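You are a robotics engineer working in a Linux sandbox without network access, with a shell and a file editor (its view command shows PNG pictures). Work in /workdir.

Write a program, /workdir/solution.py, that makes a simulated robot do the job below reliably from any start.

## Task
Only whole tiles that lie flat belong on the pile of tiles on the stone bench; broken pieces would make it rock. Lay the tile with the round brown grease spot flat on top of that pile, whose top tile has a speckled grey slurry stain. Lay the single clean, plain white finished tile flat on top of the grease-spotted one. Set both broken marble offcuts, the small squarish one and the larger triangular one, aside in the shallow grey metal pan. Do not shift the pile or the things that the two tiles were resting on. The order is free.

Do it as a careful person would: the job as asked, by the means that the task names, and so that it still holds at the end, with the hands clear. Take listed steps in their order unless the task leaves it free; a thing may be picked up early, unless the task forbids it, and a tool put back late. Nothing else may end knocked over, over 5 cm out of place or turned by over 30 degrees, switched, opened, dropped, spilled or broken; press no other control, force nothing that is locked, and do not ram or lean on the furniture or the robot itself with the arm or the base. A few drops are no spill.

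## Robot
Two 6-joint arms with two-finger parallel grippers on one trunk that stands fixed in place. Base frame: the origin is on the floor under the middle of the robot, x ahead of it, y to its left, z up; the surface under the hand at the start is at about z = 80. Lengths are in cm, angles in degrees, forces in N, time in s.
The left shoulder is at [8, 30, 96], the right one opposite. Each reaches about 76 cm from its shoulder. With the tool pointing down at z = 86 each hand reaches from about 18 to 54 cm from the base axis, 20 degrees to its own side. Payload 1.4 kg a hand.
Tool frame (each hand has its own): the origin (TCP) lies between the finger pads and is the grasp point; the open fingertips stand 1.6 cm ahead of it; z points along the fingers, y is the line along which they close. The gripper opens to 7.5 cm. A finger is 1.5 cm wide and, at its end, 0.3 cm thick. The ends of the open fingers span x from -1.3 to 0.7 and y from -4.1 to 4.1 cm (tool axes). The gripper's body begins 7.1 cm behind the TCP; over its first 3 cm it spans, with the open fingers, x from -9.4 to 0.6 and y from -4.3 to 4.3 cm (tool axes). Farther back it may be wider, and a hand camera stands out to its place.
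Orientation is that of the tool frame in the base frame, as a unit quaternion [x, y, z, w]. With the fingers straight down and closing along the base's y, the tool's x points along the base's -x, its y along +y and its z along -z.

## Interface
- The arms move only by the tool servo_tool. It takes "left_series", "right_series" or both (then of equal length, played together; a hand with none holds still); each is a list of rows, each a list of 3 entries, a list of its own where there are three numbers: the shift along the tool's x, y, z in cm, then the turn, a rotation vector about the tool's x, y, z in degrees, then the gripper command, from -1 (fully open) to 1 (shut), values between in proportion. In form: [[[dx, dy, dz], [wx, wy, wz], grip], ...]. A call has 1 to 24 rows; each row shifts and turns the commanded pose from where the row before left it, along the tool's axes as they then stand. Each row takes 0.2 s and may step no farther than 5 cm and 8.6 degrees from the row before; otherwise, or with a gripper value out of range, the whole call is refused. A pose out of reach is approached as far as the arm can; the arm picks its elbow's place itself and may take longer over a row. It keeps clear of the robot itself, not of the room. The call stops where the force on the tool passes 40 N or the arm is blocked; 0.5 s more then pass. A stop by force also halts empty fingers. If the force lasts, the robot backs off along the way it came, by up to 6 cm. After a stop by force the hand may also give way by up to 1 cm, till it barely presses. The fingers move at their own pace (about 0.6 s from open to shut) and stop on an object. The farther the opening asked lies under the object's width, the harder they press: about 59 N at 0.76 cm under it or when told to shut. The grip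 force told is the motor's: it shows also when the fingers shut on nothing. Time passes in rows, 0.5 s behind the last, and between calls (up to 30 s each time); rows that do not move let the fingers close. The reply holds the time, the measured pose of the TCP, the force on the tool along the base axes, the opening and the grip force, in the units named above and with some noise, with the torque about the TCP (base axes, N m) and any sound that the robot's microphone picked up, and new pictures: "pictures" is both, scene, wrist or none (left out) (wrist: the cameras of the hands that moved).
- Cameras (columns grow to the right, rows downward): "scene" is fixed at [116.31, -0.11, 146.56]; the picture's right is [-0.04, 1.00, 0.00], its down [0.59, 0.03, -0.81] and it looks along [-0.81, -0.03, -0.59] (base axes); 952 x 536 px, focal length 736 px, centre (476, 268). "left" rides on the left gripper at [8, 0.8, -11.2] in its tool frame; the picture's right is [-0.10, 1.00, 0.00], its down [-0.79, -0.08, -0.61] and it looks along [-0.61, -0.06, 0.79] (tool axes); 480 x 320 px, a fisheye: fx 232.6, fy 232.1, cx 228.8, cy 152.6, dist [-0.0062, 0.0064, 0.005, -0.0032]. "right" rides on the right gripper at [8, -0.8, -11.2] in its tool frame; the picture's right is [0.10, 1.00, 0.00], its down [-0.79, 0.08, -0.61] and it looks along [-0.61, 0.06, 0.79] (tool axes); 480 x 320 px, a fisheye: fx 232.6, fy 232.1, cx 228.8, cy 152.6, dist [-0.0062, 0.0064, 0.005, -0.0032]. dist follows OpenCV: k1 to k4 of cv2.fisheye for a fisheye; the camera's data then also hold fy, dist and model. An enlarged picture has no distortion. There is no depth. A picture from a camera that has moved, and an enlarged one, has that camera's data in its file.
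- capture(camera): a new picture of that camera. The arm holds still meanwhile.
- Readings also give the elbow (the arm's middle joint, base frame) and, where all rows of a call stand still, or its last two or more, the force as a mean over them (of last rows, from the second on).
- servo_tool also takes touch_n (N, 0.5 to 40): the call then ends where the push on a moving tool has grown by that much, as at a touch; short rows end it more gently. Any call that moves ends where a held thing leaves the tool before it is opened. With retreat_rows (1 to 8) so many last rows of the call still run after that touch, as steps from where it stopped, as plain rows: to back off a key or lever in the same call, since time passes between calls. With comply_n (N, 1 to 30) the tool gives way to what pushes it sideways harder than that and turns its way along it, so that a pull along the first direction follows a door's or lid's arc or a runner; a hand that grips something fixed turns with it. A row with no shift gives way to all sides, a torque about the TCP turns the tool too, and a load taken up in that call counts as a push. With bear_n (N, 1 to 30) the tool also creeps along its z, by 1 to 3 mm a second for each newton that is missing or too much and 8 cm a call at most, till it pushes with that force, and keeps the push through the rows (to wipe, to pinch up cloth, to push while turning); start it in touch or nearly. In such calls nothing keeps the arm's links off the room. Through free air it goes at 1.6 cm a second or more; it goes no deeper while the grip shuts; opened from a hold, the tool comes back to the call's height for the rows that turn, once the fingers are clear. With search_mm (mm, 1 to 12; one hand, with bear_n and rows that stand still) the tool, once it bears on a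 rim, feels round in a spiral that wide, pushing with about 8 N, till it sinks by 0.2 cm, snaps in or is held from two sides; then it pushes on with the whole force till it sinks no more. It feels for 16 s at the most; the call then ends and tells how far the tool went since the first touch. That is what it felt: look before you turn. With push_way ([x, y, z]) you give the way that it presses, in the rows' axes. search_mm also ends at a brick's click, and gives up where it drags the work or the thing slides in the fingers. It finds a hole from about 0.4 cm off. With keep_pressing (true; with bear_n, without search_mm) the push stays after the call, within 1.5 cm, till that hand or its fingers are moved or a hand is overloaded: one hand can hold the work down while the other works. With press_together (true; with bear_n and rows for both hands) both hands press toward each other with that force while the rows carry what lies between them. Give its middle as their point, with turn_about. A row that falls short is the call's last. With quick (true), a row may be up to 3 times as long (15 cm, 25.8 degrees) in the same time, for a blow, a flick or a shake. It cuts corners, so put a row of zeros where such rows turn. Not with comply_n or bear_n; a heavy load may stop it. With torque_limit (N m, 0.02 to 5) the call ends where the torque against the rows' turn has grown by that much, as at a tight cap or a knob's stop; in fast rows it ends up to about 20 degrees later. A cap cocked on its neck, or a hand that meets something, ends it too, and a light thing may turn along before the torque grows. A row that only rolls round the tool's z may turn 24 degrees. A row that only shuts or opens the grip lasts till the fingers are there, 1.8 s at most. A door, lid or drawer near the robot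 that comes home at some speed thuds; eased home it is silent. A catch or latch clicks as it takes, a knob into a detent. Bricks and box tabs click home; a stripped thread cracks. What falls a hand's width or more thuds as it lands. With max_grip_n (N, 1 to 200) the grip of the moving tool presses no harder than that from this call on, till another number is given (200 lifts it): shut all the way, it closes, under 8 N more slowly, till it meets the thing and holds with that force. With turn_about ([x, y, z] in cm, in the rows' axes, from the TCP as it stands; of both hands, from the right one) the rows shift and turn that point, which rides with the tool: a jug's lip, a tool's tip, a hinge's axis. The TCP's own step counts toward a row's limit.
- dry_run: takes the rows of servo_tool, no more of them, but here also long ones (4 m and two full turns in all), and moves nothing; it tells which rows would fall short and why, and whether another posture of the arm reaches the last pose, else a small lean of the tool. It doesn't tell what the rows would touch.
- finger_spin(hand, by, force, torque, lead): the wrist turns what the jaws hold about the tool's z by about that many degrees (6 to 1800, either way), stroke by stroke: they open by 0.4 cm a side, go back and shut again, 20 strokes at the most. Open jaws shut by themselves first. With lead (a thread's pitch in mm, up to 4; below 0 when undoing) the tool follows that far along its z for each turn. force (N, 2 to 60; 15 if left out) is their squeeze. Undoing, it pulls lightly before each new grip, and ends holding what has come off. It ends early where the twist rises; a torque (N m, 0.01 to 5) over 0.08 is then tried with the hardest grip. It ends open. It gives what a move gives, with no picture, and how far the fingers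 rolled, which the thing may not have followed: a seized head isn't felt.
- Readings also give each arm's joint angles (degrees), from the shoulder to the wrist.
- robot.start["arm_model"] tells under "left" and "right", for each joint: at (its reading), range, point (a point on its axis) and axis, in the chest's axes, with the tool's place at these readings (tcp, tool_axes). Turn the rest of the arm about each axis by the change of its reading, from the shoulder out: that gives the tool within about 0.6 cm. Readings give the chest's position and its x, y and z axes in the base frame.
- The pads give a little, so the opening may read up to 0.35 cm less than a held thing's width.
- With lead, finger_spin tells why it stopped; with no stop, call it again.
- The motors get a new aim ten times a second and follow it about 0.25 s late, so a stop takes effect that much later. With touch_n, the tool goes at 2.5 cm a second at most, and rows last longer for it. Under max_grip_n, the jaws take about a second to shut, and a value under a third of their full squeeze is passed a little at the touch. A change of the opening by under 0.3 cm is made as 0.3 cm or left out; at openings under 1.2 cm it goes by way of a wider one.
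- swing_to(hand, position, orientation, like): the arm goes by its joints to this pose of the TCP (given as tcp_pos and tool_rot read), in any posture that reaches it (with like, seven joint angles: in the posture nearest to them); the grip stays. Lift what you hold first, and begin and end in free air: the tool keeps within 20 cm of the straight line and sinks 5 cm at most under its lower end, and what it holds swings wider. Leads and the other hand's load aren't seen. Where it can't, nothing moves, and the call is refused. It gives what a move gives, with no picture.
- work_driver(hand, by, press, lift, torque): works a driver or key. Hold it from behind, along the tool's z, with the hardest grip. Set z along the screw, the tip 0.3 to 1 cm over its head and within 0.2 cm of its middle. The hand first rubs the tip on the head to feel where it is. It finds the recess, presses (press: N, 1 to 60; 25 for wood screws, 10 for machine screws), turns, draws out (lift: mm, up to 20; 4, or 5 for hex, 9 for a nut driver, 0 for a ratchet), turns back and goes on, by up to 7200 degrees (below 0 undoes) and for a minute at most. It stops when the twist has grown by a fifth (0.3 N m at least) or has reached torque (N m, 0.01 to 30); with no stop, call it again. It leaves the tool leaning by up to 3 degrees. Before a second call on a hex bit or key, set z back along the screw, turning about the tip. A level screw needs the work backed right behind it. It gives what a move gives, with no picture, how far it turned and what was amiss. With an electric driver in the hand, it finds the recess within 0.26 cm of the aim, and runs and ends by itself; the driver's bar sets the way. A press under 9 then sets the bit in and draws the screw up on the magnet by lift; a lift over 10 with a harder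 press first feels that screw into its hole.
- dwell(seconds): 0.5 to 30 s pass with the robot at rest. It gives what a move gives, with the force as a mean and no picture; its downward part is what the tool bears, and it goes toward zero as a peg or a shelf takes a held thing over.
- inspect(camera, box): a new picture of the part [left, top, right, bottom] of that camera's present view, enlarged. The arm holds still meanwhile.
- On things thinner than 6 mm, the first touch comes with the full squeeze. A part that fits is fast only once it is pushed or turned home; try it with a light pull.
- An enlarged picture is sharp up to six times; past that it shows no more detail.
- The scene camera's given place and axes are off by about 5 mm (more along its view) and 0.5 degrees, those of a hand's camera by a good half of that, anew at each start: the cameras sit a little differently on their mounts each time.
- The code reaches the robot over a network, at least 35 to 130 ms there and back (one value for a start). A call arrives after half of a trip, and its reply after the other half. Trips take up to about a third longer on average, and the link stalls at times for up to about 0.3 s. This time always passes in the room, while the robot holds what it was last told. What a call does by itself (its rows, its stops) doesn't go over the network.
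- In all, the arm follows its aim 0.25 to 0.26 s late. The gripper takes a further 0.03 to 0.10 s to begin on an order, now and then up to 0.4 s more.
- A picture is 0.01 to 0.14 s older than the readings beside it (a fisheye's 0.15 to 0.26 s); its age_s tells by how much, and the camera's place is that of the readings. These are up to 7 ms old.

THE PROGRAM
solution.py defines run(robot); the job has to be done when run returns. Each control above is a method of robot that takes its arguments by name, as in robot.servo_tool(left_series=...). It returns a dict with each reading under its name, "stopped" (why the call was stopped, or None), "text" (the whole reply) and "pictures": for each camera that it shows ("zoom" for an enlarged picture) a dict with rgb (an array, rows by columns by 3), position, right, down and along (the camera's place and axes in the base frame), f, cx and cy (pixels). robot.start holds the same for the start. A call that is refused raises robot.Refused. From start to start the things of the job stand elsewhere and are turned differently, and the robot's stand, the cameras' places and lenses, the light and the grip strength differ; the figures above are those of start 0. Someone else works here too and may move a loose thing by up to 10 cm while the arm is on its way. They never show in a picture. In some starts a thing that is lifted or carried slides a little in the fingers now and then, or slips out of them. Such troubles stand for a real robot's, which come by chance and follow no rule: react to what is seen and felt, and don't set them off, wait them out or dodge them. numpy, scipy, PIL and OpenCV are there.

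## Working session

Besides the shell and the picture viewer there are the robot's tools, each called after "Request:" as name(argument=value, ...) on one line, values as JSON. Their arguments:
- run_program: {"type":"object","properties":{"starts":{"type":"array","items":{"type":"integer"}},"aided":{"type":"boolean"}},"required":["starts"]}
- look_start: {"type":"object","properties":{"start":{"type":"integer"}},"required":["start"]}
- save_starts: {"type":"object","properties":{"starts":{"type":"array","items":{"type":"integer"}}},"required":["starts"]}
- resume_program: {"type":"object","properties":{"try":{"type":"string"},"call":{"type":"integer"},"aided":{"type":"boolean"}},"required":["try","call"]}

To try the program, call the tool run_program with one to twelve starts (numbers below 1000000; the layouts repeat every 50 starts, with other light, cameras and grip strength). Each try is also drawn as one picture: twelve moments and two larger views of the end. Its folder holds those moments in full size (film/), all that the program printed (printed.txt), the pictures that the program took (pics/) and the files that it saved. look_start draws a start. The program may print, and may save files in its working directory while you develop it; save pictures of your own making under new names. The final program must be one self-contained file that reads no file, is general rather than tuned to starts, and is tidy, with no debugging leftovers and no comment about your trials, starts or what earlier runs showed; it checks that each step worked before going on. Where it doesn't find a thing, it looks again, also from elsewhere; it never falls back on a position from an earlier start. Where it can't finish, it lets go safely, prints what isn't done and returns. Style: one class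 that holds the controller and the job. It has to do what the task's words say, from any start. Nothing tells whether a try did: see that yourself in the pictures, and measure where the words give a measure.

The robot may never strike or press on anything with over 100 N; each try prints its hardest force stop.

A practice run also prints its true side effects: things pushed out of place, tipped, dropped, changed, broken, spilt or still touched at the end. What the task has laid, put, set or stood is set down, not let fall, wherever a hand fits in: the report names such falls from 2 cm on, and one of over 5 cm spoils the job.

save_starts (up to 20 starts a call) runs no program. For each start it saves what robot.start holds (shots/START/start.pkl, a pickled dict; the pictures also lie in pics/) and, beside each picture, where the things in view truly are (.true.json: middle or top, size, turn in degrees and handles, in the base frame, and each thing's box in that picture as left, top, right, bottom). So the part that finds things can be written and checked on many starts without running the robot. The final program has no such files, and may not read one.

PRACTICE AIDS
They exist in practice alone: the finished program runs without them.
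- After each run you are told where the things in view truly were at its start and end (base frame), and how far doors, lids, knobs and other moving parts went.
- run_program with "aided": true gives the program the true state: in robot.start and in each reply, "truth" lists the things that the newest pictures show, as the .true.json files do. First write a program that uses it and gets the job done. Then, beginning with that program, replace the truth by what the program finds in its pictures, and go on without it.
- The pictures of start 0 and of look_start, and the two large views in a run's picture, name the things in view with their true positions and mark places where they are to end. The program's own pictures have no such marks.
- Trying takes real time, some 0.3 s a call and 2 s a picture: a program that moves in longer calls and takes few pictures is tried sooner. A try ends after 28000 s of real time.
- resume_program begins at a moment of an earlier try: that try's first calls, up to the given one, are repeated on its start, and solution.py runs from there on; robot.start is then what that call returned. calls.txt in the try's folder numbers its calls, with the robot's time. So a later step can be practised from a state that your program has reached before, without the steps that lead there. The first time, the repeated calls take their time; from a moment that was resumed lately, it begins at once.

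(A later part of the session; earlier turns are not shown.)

```bash
cd /workdir; cat src/50_move.py src/60_tiles.py
```

```text
    # -------------------------------------------------------------- moving

    def call(self, control, **arguments):
        self.reply = {**self.reply, **getattr(self.robot, control)(**arguments)}
        return self.reply

    def steer(self, hand, aims, **options):
        """Send the steps from each aim to the next.  False if the hand was stopped on the way."""
        sizes = norm(step_between(aims[:-1], aims[1:]).reshape(-1, 2, 3))
        aims = np.concatenate([aims[:1], *map(self.between, aims, aims[1:], (sizes / ROW).max(1).astype(int) + 1)])
        steps = step_between(aims[:-1], aims[1:]).reshape(-1, 2, 3) @ axes(aims[:-1])
        grip = float(np.clip(1 - 2 * self.arms[hand].opening / OPEN, -1, 1))
        rows = [[*step.tolist(), grip] for step in steps]
        for first in range(0, len(rows), 24):
            if self.call("servo_tool", **{hand + "_series": rows[first:first + 24]}, **options)["stopped"]:
                return False
        return True

    def send(self, hand, path, **options):
        """Lead the hand from its present reading through these.  Each joint's aim runs ahead by
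        as much as friction holds it back, so it changes sides where the joint turns round."""
        arm, path = self.arms[hand], np.concatenate([self.reading(hand)[None], path])
        leads = [arm.lead]
        for change in np.nan_to_num(np.diff(self.joints_for(hand, path), axis=0)):
            leads.append(np.clip(leads[-1] + 5 * change, -FRICTION, FRICTION))
        arm.lead = leads[-1]
        return self.steer(hand, self.to_command(hand, path, np.array(leads)), **options)

    def bear(self, hand, share):
        """Take up a share of the load's weight, or hand it over, without moving."""
        before = self.to_command(hand, self.reading(hand))
        self.arms[hand].borne = share
        after = self.to_command(hand, self.reading(hand))
        return self.steer(hand, np.concatenate([before[None], self.between(before, after, 5)]))

    def grip(self, hand, opening, steps=1):
        """Open or shut the fingers on the spot."""
        for value in np.linspace(self.width(hand), opening, steps + 1)[1:]:
            self.arms[hand].opening = value
            self.send(hand, np.array([self.reading(hand)] * 2))

    def shut(self, hand, width):
        """Close the fingers gently to a thing's width, and then squeeze with a single order;
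        a small last step might be left out, and the grip would stay weak."""
        self.grip(hand, width, steps=max(1, int((self.width(hand) - width) / 0.6)))
        self.grip(hand, 0.0)

    @staticmethod
    def between(start, end, count):
        return nudged(start, np.linspace(0, 1, count + 1)[1:, None] * step_between(start, end))

    def line(self, hand, goal, pace=2.0, settle=0, **options):
        """Move straight to a true pose, so many cm a row, and then work off the joints' lag."""
        goal = self.to_reading(hand, goal, 3)
        for attempt in range(settle + 1):
            step = step_between(self.reading(hand), goal)
            if attempt and norm(step[:3]) < 0.12 and norm(step[3:]) < 0.5:
                break
            count = int(max(norm(step[:3]), norm(step[3:]) / 2.5) / min(pace, 3.0)) + 1
            if not self.send(hand, self.between(self.reading(hand), goal, count), **options):
                return False
        return True

    def reach(self, hand, goal, pace=2.0, settle=0):
        if not self.line(hand, goal, pace, settle):
            raise Setback(f"the {hand} hand was stopped: {self.reply['stopped']}")

    def creep(self, hand, goal, pace, settle):
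        """Move straight in short legs, each of which makes up for what the last one missed."""
        here = self.tool(hand)
        for leg in self.between(here, goal, int(norm(place(goal) - place(here)) / 1.6) + 1)[:-1]:
            self.reach(hand, leg, pace)
        self.reach(hand, goal, pace, settle)

    def route(self, hand, goal, room):
        """Joint angles along the shortest way to a pose that keeps well clear of everything."""
        arm, here = self.arms[hand], self.tool(hand)
        opening = max(self.width(hand), arm.opening)

        def joints(tool):
            return self.joints_for(hand, self.to_reading(hand, tool, 3))

        def eased(tool):
            options = [shifted(tool, rise * UP - back * tool[:3, 2])
                       for rise, back in ((6, 0), (12, 0), (0, 6), (8, 6), (16, 6))]
            return [[]] + [[joints(option)] for option in options if self.leeway(hand, option) > 0]

        start, end = self.joints_for(hand, self.reading(hand)), joints(goal)
        if np.isnan(start).any():
            start = np.array(self.reply[hand + "_joint angles"])[JOINTS]
        middles = [[], [joints(self.rest_pose(hand))], [(start + end) / 2 - [0, 20, 10, -20, 0, 0]]]
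        ways = [np.array([start, *first, *middle, *last, end])
                for first, middle, last in product(eased(here), middles, eased(goal))]
        ways.sort(key=lambda way: norm(np.diff(way, axis=0)).sum())
        need = np.minimum(self.clearance(hand, np.array([here, goal]), opening, load=arm.load) - 0.2, room)
        best, best_spare = None, -1.0
        for way in ways:
            way = np.concatenate([np.linspace(a, b, int(np.abs(b - a).max() / 4) + 2)
                                  for a, b in zip(way, way[1:])])
            if np.isnan(way).any() or (way[1:] < arm.limits[:, 0] - 3).any() or (way[1:] > arm.limits[:, 1] + 3).any():
                continue
            tools = self.to_true(hand, self.forward(hand, way)[0])
            wanted = np.minimum(room, (need + 0.15 * norm(place(tools)[:, None] - place(tools)[[0, -1]])).min(1))
            spare = (self.clearance(hand, tools, opening, load=arm.load) - wanted).min()
            if spare > best_spare:
                best, best_spare = way, spare
            if spare >= 0:
                break
        if best is None:
            raise Setback(f"the {hand} hand finds no clear way")
        return best

    def travel(self, hand, goal, room=3.0, pace=3.2):
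        """Bring the hand to a true pose through free air, by its joints."""
        way = self.route(hand, goal, room)
        fine = np.concatenate([np.linspace(a, b, 8, endpoint=False) for a, b in zip(way, way[1:])] + [way[-1:]])
        tools = self.forward(hand, fine)[0]
        steps = step_between(tools[:-1], tools[1:])
        rows = np.cumsum(np.maximum(norm(steps[:, :3]), norm(steps[:, 3:]) / 2.2)) / pace
        marks = np.linspace(0, rows[-1], int(rows[-1]) + 2)[1:]
        path = tools[1:][np.minimum(np.searchsorted(rows, marks), len(rows) - 1)]
        if not self.send(hand, path):
            raise Setback(f"the {hand} hand was stopped: {self.reply['stopped']}")
        self.reach(hand, goal)

    def rest_pose(self, hand):
        return hand_pose([30, 44 * SIDES[hand], BENCH + 22], 30 * SIDES[hand], 75)

    def rest(self, hand):
        if norm(place(self.tool(hand)) - place(self.rest_pose(hand))) > 4:
            self.travel(hand, self.rest_pose(hand))

    def make_room_for(self, hand):
        other = HANDS[1 - HANDS.index(hand)]
        if self.arms[other].load is None:
            self.rest(other)

    # -------------------------------------------------------------- looking

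    def capture(self, source):
        return self.view(source, self.call("capture", camera=source)["pictures"][source])

    def zoom_view(self, thing, margin=20):
        """An enlarged picture of the part of the scene camera's view that holds a thing."""
        spots = pixels(self.scene, self.camera("scene"), apply(self.where(thing), at_height(1.25 * thing.outline, 0)))
        size = np.array(self.scene["rgb"].shape[1::-1])
        low, high = np.maximum(spots.min(0) - margin, 0), np.minimum(spots.max(0) + margin, size)
        if (high - low < 1.5 * margin).any():
            return None
        box = [int(edge) for edge in (*low, *high)]
        return self.view("scene", self.call("inspect", camera="scene", box=box)["pictures"]["zoom"])

    def look(self, hand):
        """Update the things, and the arm, from the hand's camera."""
        return self.take_in(self.capture(hand))

    def watch(self, things):
        """Update each of the things from an enlarged scene picture."""
        shares = {}
        for thing in things:
            view = self.zoom_view(thing)
            shares.update(self.observe(view, [thing]) if view else {})
        return shares

    def sight(self, hand, thing, close=False):
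        """Make sure with the hand's camera that a thing is where it was, or find it close to
        there.  From close by, the fingers and their shadow may hide much of it."""
        view = self.capture(hand)
        if self.take_in(view).get(thing.name, close) < (0.3 if close else FOUND):
            self.loosen(thing, [1, 1, 0.05, 0, 0, 5])
            if close or self.observe(view, [thing], need=0.7).get(thing.name, 0) < 0.7:
                raise Setback(f"the {thing.name} is not where it was")

    def approach(self, thing, planner):
        """Bring a hand to where it sees a thing closely, until the plan made from there holds."""
        hand = None
        for _ in range(4):
            plan = planner(thing)
            step = step_between(self.tool(plan.hand), plan.path[0])
            if plan.hand == hand and norm(step[:3]) < 3 and norm(step[3:]) < 15:
                self.arms[hand].opening = plan.opening
                return plan
            hand = plan.hand
            self.make_room_for(hand)
            self.arms[hand].opening = plan.opening
            self.travel(hand, plan.path[0])
            self.sight(hand, thing)
        return plan

    # -------------------------------------------------------------- holding

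    def take_hold(self, hand, thing, where, deviations):
        thing.origin, thing.holder, thing.pose = thing.pose, hand, np.linalg.inv(self.tool(hand)) @ where
        self.arms[hand].load, self.arms[hand].borne = thing, 0.0
        self.set_doubt(thing, deviations)

    def let_go(self, thing, z):
        """Note that a thing now lies flat with its top at height z."""
        where = self.where(thing)
        self.arms[thing.holder].load, thing.holder = None, None
        thing.pose = pose([*place(where)[:2], z], turn(heading(where) * UP))
        self.set_doubt(thing, [0.7, 0.7, 0.1, 0.05, 0.05, 4])

    def check_hold(self, thing):
        """Make sure that a thing is still between the fingers, shut them again if they have
        gone slack, and see where it has slid to."""
        for _ in range(4):
            if self.reply[thing.holder + "_grip_force"] < 25:
                self.grip(thing.holder, 0.0)
        self.loosen(thing, [0.7, 0.05, 0.7, 3, 5, 3] if thing.name in TILES else [0.4, 0.1, 0.4, 2, 5, 2])
        if thing.name in TILES and self.watch([thing]).get(thing.name, 1) < FOUND:
            self.loosen(thing, [1.5, 0.1, 1.5, 6, 15, 6])
            self.watch([thing])
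        self.look(thing.holder)
        if self.width(thing.holder) < 0.4:
            raise Setback(f"the {thing.name} slipped out of the fingers")

    # -------------------------------------------------------------- the tiles

    @staticmethod
    def finger_face():
        z, x = np.meshgrid(np.arange(FINGER_TIP, -6.7, -0.3), np.arange(FINGER_EDGE, -9.5, -0.285))
        return np.c_[x.ravel(), 0 * x.ravel(), z.ravel()][(x >= np.interp(z, FINGER_Z, FINGER_X)).ravel()]

    def overhang(self, grips):
        """How far a tile must overhang the pile for the lower finger to stay clear of it."""
        points = apply(grips, self.finger_face())
        return np.where(np.abs(points[..., 1]) < 6.6, points[..., 0], -9).max(-1) + 7.5 + 0.7

    def pinches(self, tile, support):
        """Ways to pinch a tile by its faces clear of its support: the tool's pose in the tile's
        axes, the overhang that the lower finger needs on the pile, and a cost."""
        frame, face = levelled(tile.pose), self.finger_face()
        beneath = apply(np.linalg.inv(frame) @ support.pose, at_height(support.outline, 0))[:, :2]
        spots = np.array(list(product(np.arange(-8, -4, 0.2), np.arange(-6.6, 6.7, 0.2), [-SLAB / 2])))
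        found = []
        for roll, yaw in product((-90, 90), range(-60, 61, 10)):
            grips = hand_pose(spots, yaw, 0, roll)
            points = apply(grips, face)[..., :2]
            under = outside(TILE, points) < 0
            count = under.sum(1)
            middle = (points * under[..., None]).sum(1) / np.maximum(count, 1)[:, None]
            spread = (points - middle[:, None]) * under[..., None]
            spread = np.swapaxes(spread, 1, 2) @ spread / np.maximum(count, 1)[:, None, None]
            sag = norm(np.linalg.solve(spread + 1e-3 * np.eye(2), middle[..., None])[..., 0])
            gap, overhang = outside(beneath, points).min(1), self.overhang(grips)
            cost = sag + 40 * np.maximum(0.9 - gap, 0) + 8 * np.maximum(overhang - 3.5, 0)
            usable = (count > 25) & (gap > 0.5) & (overhang < 5.2) & ~(under & (face[:, 2] < -4)).any(1)
            found += [Record(grip=grips[i], overhang=overhang[i], cost=cost[i], pivot=min(7.5, beneath[:, 0].max()))
                      for i in np.flatnonzero(usable)[np.argsort(cost[usable])][:40:4]]
        return found

    def laid_pose(self, overhang, tip=0):
        """Where the tile is to be when it is let go over the pile."""
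        return tipped(levelled(self.things[self.top].pose) @ pose([-overhang, 0, SLAB]), 7.5, tip)

    @staticmethod
    def pinch_path(grip):
        """The poses from which a hand looks at a tile and slides on to it."""
        ahead = unit(grip[:3, 2] * [1, 1, 0])
        before = nudged(grip, np.r_[-4.5 * ahead, 4 * np.cross(UP, ahead)])
        return np.array([shifted(before, 8 * UP), before, grip])

    @staticmethod
    def carry_path(start, end):
        height = max(place(start)[2], place(end)[2]) + 3.5
        return np.array([start, *(shifted(tool, (height - place(tool)[2]) * UP) for tool in (start, end)), end])

    def along(self, corners):
        return np.concatenate([corners[:1], *(self.between(a, b, 6) for a, b in zip(corners, corners[1:]))])

    def tip_costs(self, hand, paths, tiles):
        """The cost of each tilt of a tile, by how near to their stops it brings the joints."""
        spare = np.minimum(self.leeway(hand, paths[..., 1, :, :]), self.leeway(hand, paths[..., 2, :, :], tiles) + 2)
        return (2.5 * TIPS + self.stretch(hand, paths[..., 2, :, :])
                + 3 * np.maximum(6 - spare, 0) + 1000 * (spare < 1.5))

    def plan_tile(self, tile):
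        """The cheapest pinch with which one arm can take the tile to the pile.  Where the wrist
        cannot hold the tool level, the tile is tipped as it is taken or laid."""
        frame, plans = levelled(tile.pose), []
        options = self.pinches(tile, self.things[tile.name + " support"])
        takes = np.array([[tipped(frame, option.pivot, tip) for tip in TIPS] for option in options])
        lays = np.array([[self.laid_pose(option.overhang, tip) for tip in TIPS] for option in options])
        paths = [np.array([[self.pinch_path(where @ option.grip) for where in row]
                           for option, row in zip(options, wheres)]) for wheres in (takes, lays)]
        for hand in HANDS if options else ():
            costs = [self.tip_costs(hand, *ends) for ends in zip(paths, (takes, lays))]
            for option, take, lay, take_cost, lay_cost in zip(options, *paths, *costs):
                for tip, path, cost in zip(TIPS, take, take_cost):
                    detour = norm(step_between(self.tool(hand), path[0])[3:]) > 15
                    plans.append(Record(hand=hand, grip=option.grip, pivot=option.pivot, tip=tip, path=path,
                                        lay=lay[lay_cost.argmin()], opening=min(OPEN, 3.2 + 0.45 * tip),
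                                        cost=option.cost + cost + lay_cost.min() + 6 * detour))
        for plan in sorted(plans, key=lambda plan: plan.cost)[:200]:
            load = Record(outline=TILE, pose=np.linalg.inv(plan.grip))
            carry = self.along(self.carry_path(plan.path[2], plan.lay[2]))
            stages = [(self.along(plan.path), plan.opening, None), (carry, SLAB, None),
                      (carry[4:-4], SLAB, load), (self.along(plan.lay[1:]), 4.0, None)]
            if plan.cost < 1000 and all(
                    self.leeway(plan.hand, path).min() > 0
                    and self.clearance(plan.hand, path, opening, [tile.name], held).min() > 0.4
                    for path, opening, held in stages):
                return plan
        raise Setback(f"no way to pinch the {tile.name}")

    def take_tile(self, tile):
        plan = self.approach(tile, self.plan_tile)
        hand = plan.hand
        for stage, move, pace in ((1, self.reach, 2.0), (2, self.creep, 0.8)):
            path = self.pinch_path(tipped(levelled(tile.pose), plan.pivot, plan.tip) @ plan.grip)
            move(hand, path[stage], pace, settle=2)
            self.sight(hand, tile, close=True)
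        self.shut(hand, SLAB + 0.1)
        if not 0.5 < self.width(hand) < 1.4:
            raise Setback(f"the fingers did not close on the {tile.name}")
        self.take_hold(hand, tile, tipped(levelled(tile.pose), plan.pivot, plan.tip), [0.1, 0.2, 0.1, 1, 1, 1])
        self.bear(hand, 1.0)

    def plan_laying(self, tile):
        """Where to let the tile go, as it now sits in the fingers, and by how much it is tipped."""
        grip = np.linalg.inv(tile.pose)
        wheres = np.array([self.laid_pose(self.overhang(grip), tip) for tip in TIPS])
        best = self.tip_costs(tile.holder, np.array([self.pinch_path(where @ grip) for where in wheres]), wheres).argmin()
        return wheres[best] @ grip, TIPS[best]

    def lay_tile(self, tile):
        hand = tile.holder
        self.reach(hand, self.carry_path(self.tool(hand), self.plan_laying(tile)[0])[1], pace=1.2, settle=1)
        self.check_hold(tile)
        goal = self.plan_laying(tile)[0]
        self.reach(hand, shifted(goal, max(3.5, place(self.tool(hand))[2] - place(goal)[2]) * UP), pace=1.2, settle=1)
        for height in (1.3, 0.0):
            self.check_hold(tile)
            goal, tip = self.plan_laying(tile)
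            self.reach(hand, shifted(goal, height * UP), pace=0.8, settle=3)
        self.release_tile(tile, place(self.laid_pose(0))[2], tip)

    def release_tile(self, tile, z, tip):
        hand, here = tile.holder, self.tool(tile.holder)
        self.bear(hand, 0.0)
        self.let_go(tile, z)
        for opening in np.geomspace(1.6, min(OPEN, 4.5 + 0.5 * tip), 4):
            self.grip(hand, opening)
            self.reach(hand, here)
        self.creep(hand, self.pinch_path(here)[1], pace=1.2, settle=1)
        self.reach(hand, self.pinch_path(here)[0], pace=1.2)

    def misfit(self, tile):
        """A tile's pose in the axes of the place where it would lie flush on the pile."""
        return np.linalg.inv(self.laid_pose(0)) @ levelled(tile.pose)

    def on_pile(self, tile):
        return tile.holder is None and (np.abs(place(self.misfit(tile))) < [7.0, 5.5, 0.7]).all()

    def is_flush(self, tile, tolerance=0.9):
        misfit = self.misfit(tile)
        return (self.on_pile(tile) and norm(place(misfit)[:2]) < tolerance
                and abs(heading(misfit)) < 4.5 * tolerance)

    def push_path(self, tile, normal, pitch):
        """The poses by which a hand pushes one side of a tile into line with the sloping edges
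        of both open fingers: from where it looks, from where it starts, and where it ends."""
        edge = pose([*(normal * TILE[0]), 0], turn(np.degrees(np.arctan2(-normal[1], -normal[0])) * UP))
        grip = hand_pose([0, 0, 0], 0, pitch) @ pose([-np.interp(0.7, FINGER_Z, FINGER_X), 0, -0.7])
        start = levelled(tile.pose) @ edge @ pose([-RUN_UP, 0, 0])
        end = self.laid_pose(0) @ edge @ pose([-0.35, 0, 0])
        end = end @ pose([0, place(np.linalg.inv(end) @ start)[1], 0])
        return np.array([shifted(start, 5 * UP), start, end]) @ grip

    def plan_push(self, tile):
        """A hand and its way for pushing the side of the tile that juts out most."""
        normals, plans = outward(TILE), []
        juts = (apply(self.misfit(tile), at_height(TILE, 0))[:, :2] @ normals.T).max(0) - (TILE * normals).sum(1)
        normal = normals[juts.argmax()]
        for hand, pitch in product(HANDS, (52, 48, 56, 60, 44, 66)):
            path = self.push_path(tile, normal, pitch)
            spare = self.leeway(hand, self.along(path)).min()
            if spare > 0 and self.clearance(hand, self.along(path)[:7], OPEN).min() > 0.5:
                near = norm(place(self.tool(hand)) - place(path[0])) < 15
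                cost = abs(pitch - 52) - min(spare, 12) + self.stretch(hand, path[2]) - 3 * near
                plans.append(Record(hand=hand, normal=normal, pitch=pitch, path=path, opening=OPEN, cost=cost))
        if not plans:
            raise Setback(f"no way to push the {tile.name} into line")
        return min(plans, key=lambda plan: plan.cost)

    def push_tile(self, tile):
        plan = self.approach(tile, self.plan_push)
        self.reach(plan.hand, plan.path[1], settle=2)
        self.look(plan.hand)
        above, start, end = self.push_path(tile, plan.normal, plan.pitch)
        self.creep(plan.hand, end, pace=0.5, settle=1)
        for tool in (start, above):
            self.reach(plan.hand, tool)
        push = place(end) - place(start)
        tile.pose = pose(place(tile.pose) + push * max(0, 1 - RUN_UP / norm(push)), axes(self.laid_pose(0)))
        self.set_doubt(tile, [0.7, 0.7, 0.1, 0.05, 0.05, 3])

    def stack_tile(self, tile):
        if tile.holder is None and not self.on_pile(tile):
            self.take_tile(tile)
        if tile.holder:
            self.lay_tile(tile)
        for _ in range(4):
            if self.watch([tile]).get(tile.name, 0) < FOUND or not self.on_pile(tile):
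                raise Setback(f"the {tile.name} is not on the pile")
            if self.is_flush(tile):
                self.stacked.append(tile.name)
                return
            self.push_tile(tile)
        raise Setback(f"the {tile.name} is not in line with the pile")
```

```bash
cd /workdir; cat src/70_offcuts.py src/80_job.py
```

```text
    # -------------------------------------------------------------- the offcuts

    @staticmethod
    def clasps(offcut):
        """Ways to take an offcut by its edges, with the fingertips just clear of the bench:
        the tool's pose in the offcut's axes, the offcut's span as the jaws start to shut, the
        skew by which they may turn it, its width when they have done so, and a cost."""
        normals, found = outward(offcut.outline), []
        for corner, normal in zip(offcut.outline, normals):
            depths = (corner - offcut.outline) @ normal
            if depths.max() > OPEN - 2:
                continue
            parallel = (normals @ normal).min() < -0.94
            through = np.zeros(2) if parallel else offcut.outline[depths.argmax()]
            middle = through + ((corner - through) @ normal - depths.max() / 2) * normal
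            across = np.degrees(np.arctan2(normal[1], normal[0]))
            for side, skew, pitch in product((-90, 90), range(-44, 45, 11) if parallel else (-8, 0, 8),
                                             (90, 80, 70, 60, 53, 46, 42, 100, 112, 124)):
                grip = hand_pose([*middle, 0], across + side + skew, pitch) @ pose([0.1, 0, -1.1])
                tips = apply(grip, np.array([[x, 0, FINGER_TIP] for x in (FINGER_EDGE, FINGER_X[-1])]))
                span = 2 * np.abs((offcut.outline - middle) @ grip[:2, 1]).max()
                found.append(Record(grip=shifted(grip, (0.15 - SLAB - tips[:, 2].min()) * UP),
                                    span=span, skew=skew, width=depths.max(),
                                    cost=0.15 * abs(pitch - 85) + 0.6 * abs(skew)))
        return found

    @staticmethod
    def descent(tools):
        """The poses by which a hand comes down to one near the bench: from where it looks,
        from where it carries, and lower."""
        path = [shifted(tools, height * UP) for height in (4.0, 2.0, 0.0)]
        return np.stack([path[0] @ pose([0, 0, -5.5]), *path], -3)

    def room_in_pan(self, points, offcut):
        """How far points lie inside the pan's walls and away from the other offcut."""
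        room = -outside(self.prism(self.things["pan"])[0], points) - PAN_WALL
        for name in (OFFCUTS.keys() & self.things.keys()) - {offcut.name}:
            room = np.minimum(room, outside(self.prism(self.things[name])[0], points))
        return room

    def in_pan(self, offcut):
        corners = self.prism(offcut)[0]
        return offcut.holder is None and outside(self.prism(self.things["pan"])[0], corners).max() < 0.5

    def plan_stowing(self, hand, offcut, grip, width):
        """The best pose of a hand for setting an offcut down in the pan, with its cost."""
        source, opening = self.where(offcut), width + 1.4
        spots = np.array(list(product(np.arange(-6, 6.1, 0.75), np.arange(-3.75, 3.8, 0.75), [0])))
        spots = apply(self.things["pan"].pose, spots) + (PAN_FLOOR + SLAB + 0.1 - PAN_HEIGHT) * UP
        turns = np.arange(-180, 180, 12)[:, None]
        wheres = pose(spots, turn((heading(source) + turns[..., None]) * UP))
        fingers = apply(grip, self.finger_points(opening))
        shape = np.concatenate([self.rim(offcut), fingers[fingers[:, 2] < PAN_HEIGHT - SLAB]])
        room = self.room_in_pan(apply(wheres, shape), offcut).min(-1)
        costs = 14 * np.maximum(2.0 - room, 0) + 0.03 * np.abs(turns) + 0.6 * norm(spots - place(source))
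        if not any(self.is_done(name) for name in OFFCUTS if name != offcut.name):
            corners = apply(np.linalg.inv(wheres) @ self.things["pan"].pose, at_height(0.55 * PAN, 0))
            costs += 5 * (8 - outside(offcut.outline, corners).max(-1))
        tools, costs = wheres[room > 0.7] @ grip, costs[room > 0.7]
        spare = self.leeway(hand, self.descent(tools)[:, 1::2]).min(-1) if len(tools) else costs
        costs = costs + 1.5 * np.maximum(10 - spare, 0) + self.stretch(hand, tools)
        order = np.flatnonzero(spare > 2)[np.argsort(costs[spare > 2])][:400]
        for first in range(0, len(order), 40):
            chosen = order[first:first + 40]
            gaps = self.clearance(hand, self.descent(tools[chosen])[:, 1:], opening, [offcut.name]).min(-1)
            if gaps.max() > 0.6:
                best = chosen[np.argmin(costs[chosen] + 12 * np.maximum(1.5 - gaps, 0) + 1000 * (gaps <= 0.6))]
                return Record(tool=tools[best], cost=costs[best])
        return None

    def footprints(self, offcut):
        """The outline and height of each other thing on the bench."""
        others = [thing for thing in self.things.values() if thing is not offcut and thing.holder is None]
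        return [(outline, top - BENCH) for outline, _, top in map(self.prism, others)]

    def open_spots(self, offcut, start):
        """Places on the bench, the best first, where an offcut would lie in the open, not far
        from the start and near the pan."""
        spots = np.array(list(product(range(34, 55, 2), range(-40, 41, 2), start[2:])))
        crowding = sum(np.maximum(5 + min(height, 6) - outside(outline, spots), 0)
                       for outline, height in self.footprints(offcut))
        ways = norm(spots - start) + 1.3 * norm(spots - place(self.things["pan"].pose))
        return spots[np.argsort(8 * crowding + ways)]

    def plan_parking(self, hand, offcut, grip, width):
        """A pose of a hand for setting an offcut down in the open, with its cost."""
        source = offcut.origin if offcut.holder else offcut.pose
        turns = turn(np.array([[0], [-25], [25], [-50], [50], [-75], [75]]) * UP)
        wheres = pose(self.open_spots(offcut, place(source))[:50, None], turns @ axes(source))
        paths = self.descent(wheres.reshape(-1, 4, 4) @ grip)
        load = Record(outline=offcut.outline, pose=np.linalg.inv(grip))
        for path in paths[self.leeway(hand, paths).min(-1) > 5][:30]:
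            if self.clearance(hand, path, width + 1.4, [offcut.name], load).min() > 1:
                return Record(tool=path[-1], cost=0.0)
        return None

    def clasp_plans(self, offcut):
        """The clasps with which an arm can take the offcut, the cheapest first."""
        options, plans = self.clasps(offcut), []
        paths = self.descent(offcut.pose @ np.array([option.grip for option in options]))
        for hand in HANDS:
            detours = norm(step_between(self.tool(hand), paths[:, 0])[:, 3:]) > 15
            spares = self.leeway(hand, paths).min(-1)
            for i, play in product(np.flatnonzero(spares > 2), (2.6, 1.6)):
                opening = min(OPEN, options[i].span + play)
                gap = self.clearance(hand, paths[i], opening, [offcut.name]).min()
                cost = (options[i].cost + 1.5 * max(10 - spares[i], 0) + 12 * max(1.5 - gap, 0)
                        + 5 * (2.6 - play) + 5 * detours[i] + self.stretch(hand, paths[i, -1]))
                if gap > (0.4 if self.setbacks[offcut.name] else 0.7):
                    plans.append(Record(**dict(vars(options[i]), hand=hand, opening=opening, path=paths[i], cost=cost)))
        return sorted(plans, key=lambda plan: plan.cost)

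    def carry_plans(self, offcut):
        """Clasps with which an arm can take the offcut to the pan or, failing that and only
        after a setback, to a better place on the bench."""
        clasps = self.clasp_plans(offcut)[:80]
        for planner in (self.plan_stowing, self.plan_parking)[:1 + self.setbacks[offcut.name]]:
            plans = []
            for plan in clasps:
                end = len(plans) < 6 and planner(plan.hand, offcut, plan.grip, plan.width)
                if end:
                    plan.cost += end.cost
                    plans.append(plan)
            if plans:
                return plans
        return []

    def plan_offcut(self, offcut):
        plans = self.carry_plans(offcut)
        if not plans:
            raise Setback(f"no way to take the {offcut.name} to the pan")
        return min(plans, key=lambda plan: plan.cost)

    def rakes(self, offcut, way):
        """Tool poses with both fingertips just behind an offcut, for sliding it along the way."""
        angles = np.array(list(product(range(-90, 91, 5), (42, 48, 55, 65, 80), range(-180, 180, 8))))
        tools = hand_pose([0, 0, 0], *angles.T) @ pose([0, 0, -FINGER_TIP])
        tools = tools[(np.abs(tools[:, 2, 1]) < 0.45) & (np.abs(tools[:, :3, 1] @ way) < 0.6)]
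        points = apply(tools, self.finger_points(RAKE))
        lowest = points[..., 2].min(1, keepdims=True)
        front = np.where(points[..., 2] < lowest + SLAB, points @ way, -np.inf).max(1, keepdims=True)
        back = (at_height(offcut.outline, 0) @ axes(offcut.pose).T @ way).min()
        tools = shifted(tools, place(offcut.pose) + (back - 0.6 - front) * way + (0.3 - SLAB - lowest) * UP)
        return tools[lowest[:, 0] > -0.8]

    def plan_raking(self, offcut):
        """A hand and its way for raking an offcut into the open."""
        shifts = self.open_spots(offcut, place(offcut.pose)) - place(offcut.pose)
        shifts = shifts[(norm(shifts) > 4) & (norm(shifts) < 22)]
        swept = apply(offcut.pose, self.rim(offcut)) + np.linspace(0, 1, 12)[:, None, None, None] * shifts[:, None]
        gaps = np.array([outside(outline, swept).min(-1) for outline, _ in self.footprints(offcut)])
        plans, tried = [], []
        for shift in shifts[(gaps >= np.minimum(gaps[:, :1] - 0.2, 1.0)).all((0, 1))]:
            if plans or any(norm(shift - other) < 3.5 for other in tried):
                continue
            tried.append(shift)
            for hand in HANDS:
                tools = self.rakes(offcut, unit(shift))
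                tools = tools[self.leeway(hand, tools) > 5]
                for tool in tools[np.argsort(self.clearance(hand, tools, RAKE))[-20:]] if len(tools) else ():
                    path, end = self.descent(tool), shifted(tool, shift)
                    way = np.concatenate([path, self.between(tool, end, 10), self.descent(end)])
                    gap = self.clearance(hand, way, RAKE, [offcut.name]).min()
                    if gap > 0.1 and self.leeway(hand, way).min() > 2:
                        detour = norm(step_between(self.tool(hand), path[0])[3:]) > 15
                        cost = (25 * max(1.5 - gap, 0) + 15 * norm(tool[:3, 1] @ np.c_[UP, unit(shift)])
                                + 5 * detour + self.stretch(hand, tool))
                        plans.append(Record(hand=hand, path=path, shift=shift, opening=RAKE, cost=cost))
        if not plans:
            raise Setback(f"no way to rake the {offcut.name} into the open")
        return min(plans, key=lambda plan: plan.cost)

    def rake_offcut(self, offcut):
        plan = self.approach(offcut, self.plan_raking)
        hand, grip = plan.hand, np.linalg.inv(offcut.pose) @ plan.path[-1]
        self.descend(hand, offcut, grip)
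        self.creep(hand, shifted(self.tool(hand), plan.shift), pace=0.5, settle=1)
        offcut.pose = shifted(offcut.pose, plan.shift - 0.6 * unit(plan.shift))
        self.reach(hand, shifted(self.tool(hand), -unit(plan.shift)), pace=0.5)
        for tool in self.descent(self.tool(hand))[1::-1]:
            self.reach(hand, tool, pace=1.2, settle=1)
        if not self.find_offcut(offcut.name, [self.capture(hand)]):
            raise Setback(f"the {offcut.name} did not come along")

    def descend(self, hand, offcut, grip):
        """Come down to a pose by an offcut, following it with the hand's camera."""
        for stage, pace in ((1, 2.0), (2, 1.0), (3, 0.7)):
            self.reach(hand, self.descent(offcut.pose @ grip)[stage], pace, settle=stage)
            self.sight(hand, offcut, close=True)
        self.reach(hand, offcut.pose @ grip, pace=0.5, settle=1)

    def take_offcut(self, offcut):
        plan = self.approach(offcut, self.plan_offcut)
        hand = plan.hand
        self.descend(hand, offcut, plan.grip)
        self.shut(hand, plan.width)
        if not plan.width - 1.0 < self.width(hand) < plan.span + 0.8:
            raise Setback(f"the fingers did not close on the {offcut.name}")
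        skew = plan.skew if self.width(hand) < plan.width + 0.3 else 0
        self.take_hold(hand, offcut, offcut.pose @ pose(rotation=turn(skew * UP)), [0.3, 0.4, 0.3, 3, 1, 5])
        self.arms[hand].borne = 1.0

    def stowing_pose(self, offcut):
        hand = offcut.holder
        stowing = self.plan_stowing(hand, offcut, np.linalg.inv(offcut.pose), self.width(hand))
        if stowing is None:
            self.park_offcut(offcut)
            raise Setback(f"the {offcut.name} needs another grip to go into the pan")
        return stowing.tool

    def park_offcut(self, offcut):
        """Set an offcut down in the open, or else where it was."""
        hand, grip = offcut.holder, np.linalg.inv(offcut.pose)
        parking = self.plan_parking(hand, offcut, grip, self.width(hand))
        self.set_offcut_down(offcut, parking.tool if parking else offcut.origin @ grip)

    def set_offcut_down(self, offcut, tool):
        hand, path = offcut.holder, self.descent(tool)
        self.travel(hand, path[1], room=1.2, pace=2.0)
        self.reach(hand, path[2], pace=1.0, settle=1)
        self.reach(hand, path[3], pace=0.7, settle=2)
        self.let_go(offcut, place(tool @ offcut.pose)[2] - 0.1)
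        self.grip(hand, min(OPEN, self.width(hand) + 1.4), steps=2)
        for tool in path[1::-1]:
            self.reach(hand, tool, pace=1.2, settle=1)
        return hand

    def stow_offcut(self, offcut):
        if offcut.holder is None and self.setbacks[offcut.name] and not self.carry_plans(offcut):
            self.rake_offcut(offcut)
            offcut = self.things[offcut.name]
        if offcut.holder is None:
            self.take_offcut(offcut)
        hand = offcut.holder
        self.reach(hand, shifted(self.tool(hand), (BENCH + SLAB + 4.0 - place(self.where(offcut))[2]) * UP), 1.0, 1)
        self.check_hold(offcut)
        self.travel(hand, self.descent(self.stowing_pose(offcut))[1], room=1.2, pace=2.0)
        self.check_hold(offcut)
        if not (self.confirm_pan(self.capture(hand)) or self.find_pan([*self.sweep()])):
            raise Setback("the pan is not where it was")
        self.make_room_for(hand)
        self.set_offcut_down(offcut, self.stowing_pose(offcut))
        self.sight(hand, offcut)
        if not self.in_pan(offcut):
            raise Setback(f"the {offcut.name} is not in the pan")

    # -------------------------------------------------------------- the job

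    def is_done(self, name):
        if name in TILES:
            return name in self.stacked
        return {name, "pan"} <= self.things.keys() and self.in_pan(self.things[name])

    def left_to_do(self):
        return [name for name in (*OFFCUTS, *TILES) if not self.is_done(name)]

    def held(self):
        return [arm.load for arm in self.arms.values() if arm.load]

    def next_thing(self):
        """What is in a hand, or else what has given the least trouble and may be done now."""
        if self.held():
            return self.held()[0].name
        ready = [name for name in self.left_to_do() if name != TILES[1] or self.is_done(TILES[0])]
        return min(ready, key=lambda name: self.setbacks[name])

    def bring(self, name):
        """Bring one thing to its place."""
        if not {name, "pan" if name in OFFCUTS else "pile"} <= self.things.keys():
            raise Setback(f"the {name} or its place was not found")
        (self.stow_offcut if name in OFFCUTS else self.stack_tile)(self.things[name])

    def back_off(self, hand):
        """Open an empty hand that is close to something and draw it back along its fingers."""
        tool = self.tool(hand)
        if self.clearance(hand, tool, OPEN) < 2:
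            self.grip(hand, min(OPEN, self.width(hand) + 2))
            self.line(hand, shifted(tool, 6 * unit(0.2 * UP - tool[:3, 2])), pace=1.0)

    def put_back(self, thing):
        """Set a tile down where it was taken from, or an offcut on the bench."""
        if thing.name in OFFCUTS:
            self.park_offcut(thing)
            return
        hand = thing.holder
        for tool in self.carry_path(self.tool(hand), levelled(thing.origin) @ np.linalg.inv(thing.pose))[1:]:
            self.line(hand, tool, pace=1.0, settle=2)
        self.release_tile(thing, place(thing.origin)[2], 0)

    def free_hands(self, keep=False):
        """Note what has slipped out, put back what is still held (unless it is to be kept),
        and take the empty hands clear."""
        self.call("dwell", seconds=0.5)
        for thing in self.held():
            if self.width(thing.holder) < 0.4:
                self.let_go(thing, place(thing.origin)[2])
            elif not keep:
                self.put_back(thing)
        for hand in HANDS:
            if self.arms[hand].load is None:
                self.back_off(hand)

    def recover(self, name):
        """After a setback: go on once more with what is held, or else look everything over."""
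        self.setbacks[name] += 1
        self.free_hands(keep=self.setbacks[name] % 2)
        if not self.held():
            self.review()

    def attempt(self, step, *arguments):
        """Run a step.  False after a setback."""
        try:
            step(*arguments)
        except (Setback, self.robot.Refused) as setback:
            print("Setback:", setback)
            return False
        return True

    def work(self):
        """Bring each thing to its place, until a last look finds them all there."""
        if self.attempt(self.survey) or self.attempt(self.survey):
            for _ in range(ATTEMPTS):
                name = self.next_thing()
                if not self.attempt(self.bring, name):
                    self.attempt(self.recover, name)
                elif not self.left_to_do():
                    self.attempt(self.review)
                if not self.left_to_do():
                    break
        self.attempt(self.free_hands)
        for hand in HANDS:
            self.attempt(self.rest, hand)
        print("Not done: " + ", ".join(self.left_to_do()) if self.left_to_do() else "Done.")


def run(robot):
    TileJob(robot).work()
```

```bash
cd /workdir; sed -n 105,141p src/10_kin.py; sed -n 1,22p src/20_est.py; cat devjob.py; cat lg.sh sm.sh grid.py ed.py
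```

```text
               + torques(5, 0.7, place(tools @ pose([-4.4, 0, -8.5]))))
        if burden is None and arm.load:
            burden = arm.borne * arm.load.mass, place(tools @ arm.load.pose)
        load = torques(5, *burden) if burden else 0 * own
        return np.concatenate([swings, directions], -1), own, load

    def error_basis(self, hand, tools):
        """How each of an arm's error terms nudges the tool: joint offsets, give under weight,
        the place of the arm's foot, the place of the TCP and a slow drift."""
        swings, own, load = self.strains(hand, tools)
        eye = np.broadcast_to(np.eye(3), axes(tools).shape)
        shifts, turns = np.concatenate([eye, 0 * eye], -1), np.concatenate([0 * eye, eye], -1)
        span = place(tools)[..., None, :] - self.arms[hand].points[0]
        foot = np.concatenate([np.radians(np.cross(eye, span)), eye], -1)
        tip = np.concatenate([np.swapaxes(axes(tools), -1, -2), 0 * eye], -1)
        give = (swings * (own + load)[..., None])[..., 1:, :]
        return np.swapaxes(np.concatenate([swings, give, shifts, foot, tip, shifts, turns], -2), -1, -2)

    def to_command(self, hand, tools, leads=0):
        """Where to aim so that the soft joints bring a loaded hand to these readings, with the
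        joints' aims running ahead by the leads."""
        swings, _, load = self.strains(hand, tools)
        return nudged(tools, (swings * (leads - load * SOFTNESS)[..., None]).sum(-2))

    def to_true(self, hand, tools):
        return nudged(tools, self.error_basis(hand, tools) @ self.state[self.arms[hand].slot])

    def to_reading(self, hand, tools, rounds=1):
        guess = tools
        for _ in range(rounds):
            guess = nudged(tools, -self.error_basis(hand, guess) @ self.state[self.arms[hand].slot])
        return guess

    def tool(self, hand):
        """Where the hand truly is."""
        return self.to_true(hand, self.reading(hand))

    # -------------------------------------------------------------- the filter

    def new_slot(self, deviations):
        slot = len(self.state) + np.arange(len(deviations))
        self.state = np.pad(self.state, (0, len(slot)))
        self.doubt = np.pad(self.doubt, (0, len(slot)))
        self.doubt[slot, slot] = np.square(deviations)
        return slot

    def set_doubt(self, thing, deviations):
        """Forget how well a thing's pose was known."""
        self.doubt[thing.slot], self.doubt[:, thing.slot] = 0, 0
        self.doubt[thing.slot, thing.slot] = np.square(deviations)

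    def loosen(self, thing, deviations):
        """Allow that a thing has moved a little; a held one turns about the TCP."""
        gain = (lever(place(thing.pose)) if thing.holder else np.eye(6)) * deviations
        self.doubt[np.ix_(thing.slot, thing.slot)] += gain @ gain.T

    def add_thing(self, name, kind, outline, height, where, deviations, mass=0.0):
        slot = self.things[name].slot if name in self.things else self.new_slot(deviations)
        thing = Record(name=name, kind=kind, outline=outline, height=height, pose=where,
import sys;sys.path.insert(0,'/workdir')
from off import *
import os,traceback,copy
def named(lst):
    d={}
    for t in lst:
        n={'slurry-stained tile':'pile','settling pan':'pan','drying rack':'rack','spare polishing wheel':'wheel'}.get(t['name'],t['name'])
        if n=='marble offcut': n='small offcut' if max(t['size'])<5 else 'triangular offcut'
        d[n]=t
    return d
class Dev(TileJob):
    n=0;calls=0;T={};log=[];draw=True
    def call(self,control,**a):
        self.calls+=1
        if self.calls>700: raise SystemExit('too many calls')
        if not hasattr(self,'cmd'): self.cmd={h:self.reading(h) for h in HANDS};self.soft=[]
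        r=super().call(control,**a)
        for h in HANDS:
            for d,w,g in a.get(h+'_series',[]): self.cmd[h]=self.cmd[h]@pose(d,turn(w))
            if h+'_series' in a: self.soft.append((self.calls,h,self.joints_for(h,self.cmd[h]),self.joints_for(h,self.reading(h)),self.strains(h,self.reading(h))[2],place(self.tool(h))))
        if control in('capture','inspect'):
            if 'truth' in r:
                tr=r['truth'];self.T={**self.T,**named(tr['things'] if isinstance(tr,dict) else tr)}
            self.log.append((control,a,{k:v for k,v in r.items() if k!='text'},self.calls,copy.deepcopy({k:getattr(self,k) for k in('state','doubt','things','arms','stacked','setbacks','T')})))
        if r.get('stopped'): print('   STOPPED',self.calls,r['stopped'])
        return r
    def err(self,t):
        n={'rack':'rack','wheel':'wheel'}.get(t.kind,t.name)
        if n not in self.T: return ''
        T=self.T[n];w=self.where(t);c=apply(w,np.array([[0,0,-(t.height if t.name!='pile' else 1)/2]]))[0]
        return '%s/%.1f'%(np.round(c-T['centre'],2),(heading(w)+(0 if t.name in OFFCUTS else 90)-T['yaw']+90)%180-90)+(' tilt %.1f/%s'%(np.degrees(np.arccos(min(1,w[2,2]))),T['tilt']) if T['tilt'] or w[2,2]<.9999 else '')
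    def observe(self,view,things,**k):
        things=list(things);before={h:self.tool(h) for h in HANDS}
        sh=super().observe(view,things,**k)
        self.n+=1
        if not sh: return sh
        if self.draw: cv2.imwrite('o%04d_%s.jpg'%(self.calls,view.source),overlay(self,view,[t for t in self.things.values() if t.kind!='pan'],2 if view.source!='scene' else 1))
        print(' obs',self.calls,view.source[0],'' if view.source=='scene' else 'd%.1f'%norm(step_between(before[view.source],self.tool(view.source))[:3]),' | '.join('%s %.2f %s'%(str(t.name)[:4] if t.kind in('marble','offcut') else t.kind,sh[t.name],self.err(t)) for t in things if t.name in sh))
        return sh
    def reach(self,hand,goal,pace=2.,settle=0):
        super().reach(hand,goal,pace,settle)
        print(' reach',hand,'call',self.calls,place(goal),'miss',step_between(goal,self.tool(hand)),'F',self.reply[hand+'_contact_force'],'w',self.width(hand))
    def grip(self,hand,opening,steps=1):
        a=self.tool(hand);super().grip(hand,opening,steps)
        print(' grip',hand,'call',self.calls,opening,'->',self.width(hand),self.reply[hand+'_grip_force'],'moved',step_between(a,self.tool(hand)),'F',self.reply[hand+'_contact_force'])
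    def bear(self,hand,share):
        a=self.tool(hand);r=super().bear(hand,share)
        print(' bear',hand,'call',self.calls,share,'moved',step_between(a,self.tool(hand)),'F',self.reply[hand+'_contact_force'],self.reply[hand+'_grip_force']);return r
    def dump(self): pickle.dump((self.robot.start,self.log),open('log.pkl','wb'));pickle.dump(self.soft,open('soft.pkl','wb'))

    def find_pan(self,views):
        r=super().find_pan(views);print('FIND pan',self.calls,len(views),r,r and self.err(self.things['pan']));return r
    def confirm_pan(self,v):
        r=super().confirm_pan(v);print('FIND confirm pan',self.calls,r,self.err(self.things['pan']));return r
    def find_offcut(self,name,views):
        r=super().find_offcut(name,views);print('FIND',name,self.calls,len(views),r,r and self.err(self.things[name]));return r
    def find_tile(self,name,views):
        r=super().find_tile(name,views);print('FIND',name,self.calls,len(views),r,r and self.err(self.things[name]));return r
for _n in 'rake_offcut take_tile lay_tile release_tile push_tile take_offcut set_offcut_down review put_back bring'.split():
    def _w(self,*a,_n=_n,**k):
        print('##',_n,self.calls,'t=%.0f'%self.reply['t'],[getattr(x,'name',x) for x in a if not isinstance(x,np.ndarray)]);return getattr(TileJob,_n)(self,*a,**k)
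    setattr(Dev,_n,_w)
def devrun(robot,draw=True):
    sys.stdout=open('dev.txt','w',buffering=1)
    j=Dev(robot);j.draw=draw;t0=time.process_time()
    try: j.work()
    except (Exception,SystemExit): traceback.print_exc(file=sys.stdout)
    print('END calls',j.calls,'t=%.0f'%j.reply['t'],'cpu %.0f'%(time.process_time()-t0))
    j.dump();sys.stdout.close();sys.stdout=sys.__stdout__
    print(''.join(l for l in open('dev.txt') if l.startswith(('Setback','Not done','Done','END','Traceback','   STOP')))[-1200:])

def snap(run,s,call):
    st,log=logged(run,s);j=Dev(Record(start=st));j.draw=False
    for c,a,r,n,d in log:
        if n==call:
            j.__dict__.update(d);j.reply=r;j.calls=n
            return j,j.view(a['camera'],r['pictures']['zoom' if c=='inspect' else a['camera']])

def devresume(robot,run,s,call,review=False):
    sys.stdout=open('dev.txt','w',buffering=1)
    j,v=snap(run,s,call);start=j.robot.start;j.draw=True
    class Wrap:
        def __getattr__(s,k): return start if k=='start' else getattr(robot,k)
    j.robot=Wrap();j.survey=j.review if review else (lambda:0);t0=time.process_time()
    try: j.work()
    except (Exception,SystemExit): traceback.print_exc(file=sys.stdout)
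    print('END calls',j.calls,'t=%.0f'%j.reply['t'],'cpu %.0f'%(time.process_time()-t0))
    j.dump();sys.stdout.close();sys.stdout=sys.__stdout__
    print(''.join(l for l in open('dev.txt') if l.startswith(('Setback','Not done','Done','END','Traceback','   STOP')))[-1200:])
#!/bin/bash
# lg.sh run start [from-pattern]: condensed dev log
cut -c1-${W:-170} /workdir/runs/$1_start$2/dev.txt | awk -v pat="${3:-.}" '$0~pat{p=1} p' | awk '/^## review/{r=1} /^## (take|bri|lay|push|rel|set|put)/{r=0} !r||/^##|FIND|Setb|STOP|Error|File/'
#!/bin/bash
# sm.sh run: one-line digests of the dev logs
for d in /workdir/runs/$1_start*; do echo "${d##*_}: $(grep -c Setback $d/dev.txt) setbacks; $(grep "^ grip.* 0.0 -> " $d/dev.txt | awk '{printf "%s ", $7}') $(tail -2 $d/dev.txt | tr '\n' ' ')"; done
import cv2,sys,numpy as np
def grid(files,out,cols=2,w=760):
    ims=[cv2.imread(f) if isinstance(f,str) else f for f in files];h=max(int(i.shape[0]*w/i.shape[1]) for i in ims);o=[]
    for i in ims:
        k=cv2.resize(i,(w,int(i.shape[0]*w/i.shape[1])),interpolation=cv2.INTER_AREA if i.shape[1]>w else cv2.INTER_CUBIC);o.append(np.pad(k,((0,h-len(k)),(0,0),(0,0))))
    while len(o)%cols: o.append(0*o[0])
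    cv2.imwrite(out,np.vstack([np.hstack(o[i:i+cols]) for i in range(0,len(o),cols)]))
if __name__=='__main__': grid(sys.argv[3:],'/workdir/v/a.png',int(sys.argv[1]),int(sys.argv[2]))
def sub(f,a,b):
    p='/workdir/src/'+f;s=open(p).read()
    if s.count(a)!=1: print('!! FAILED',f,s.count(a),repr(a[:70]));return
    open(p,'w').write(s.replace(a,b))
```

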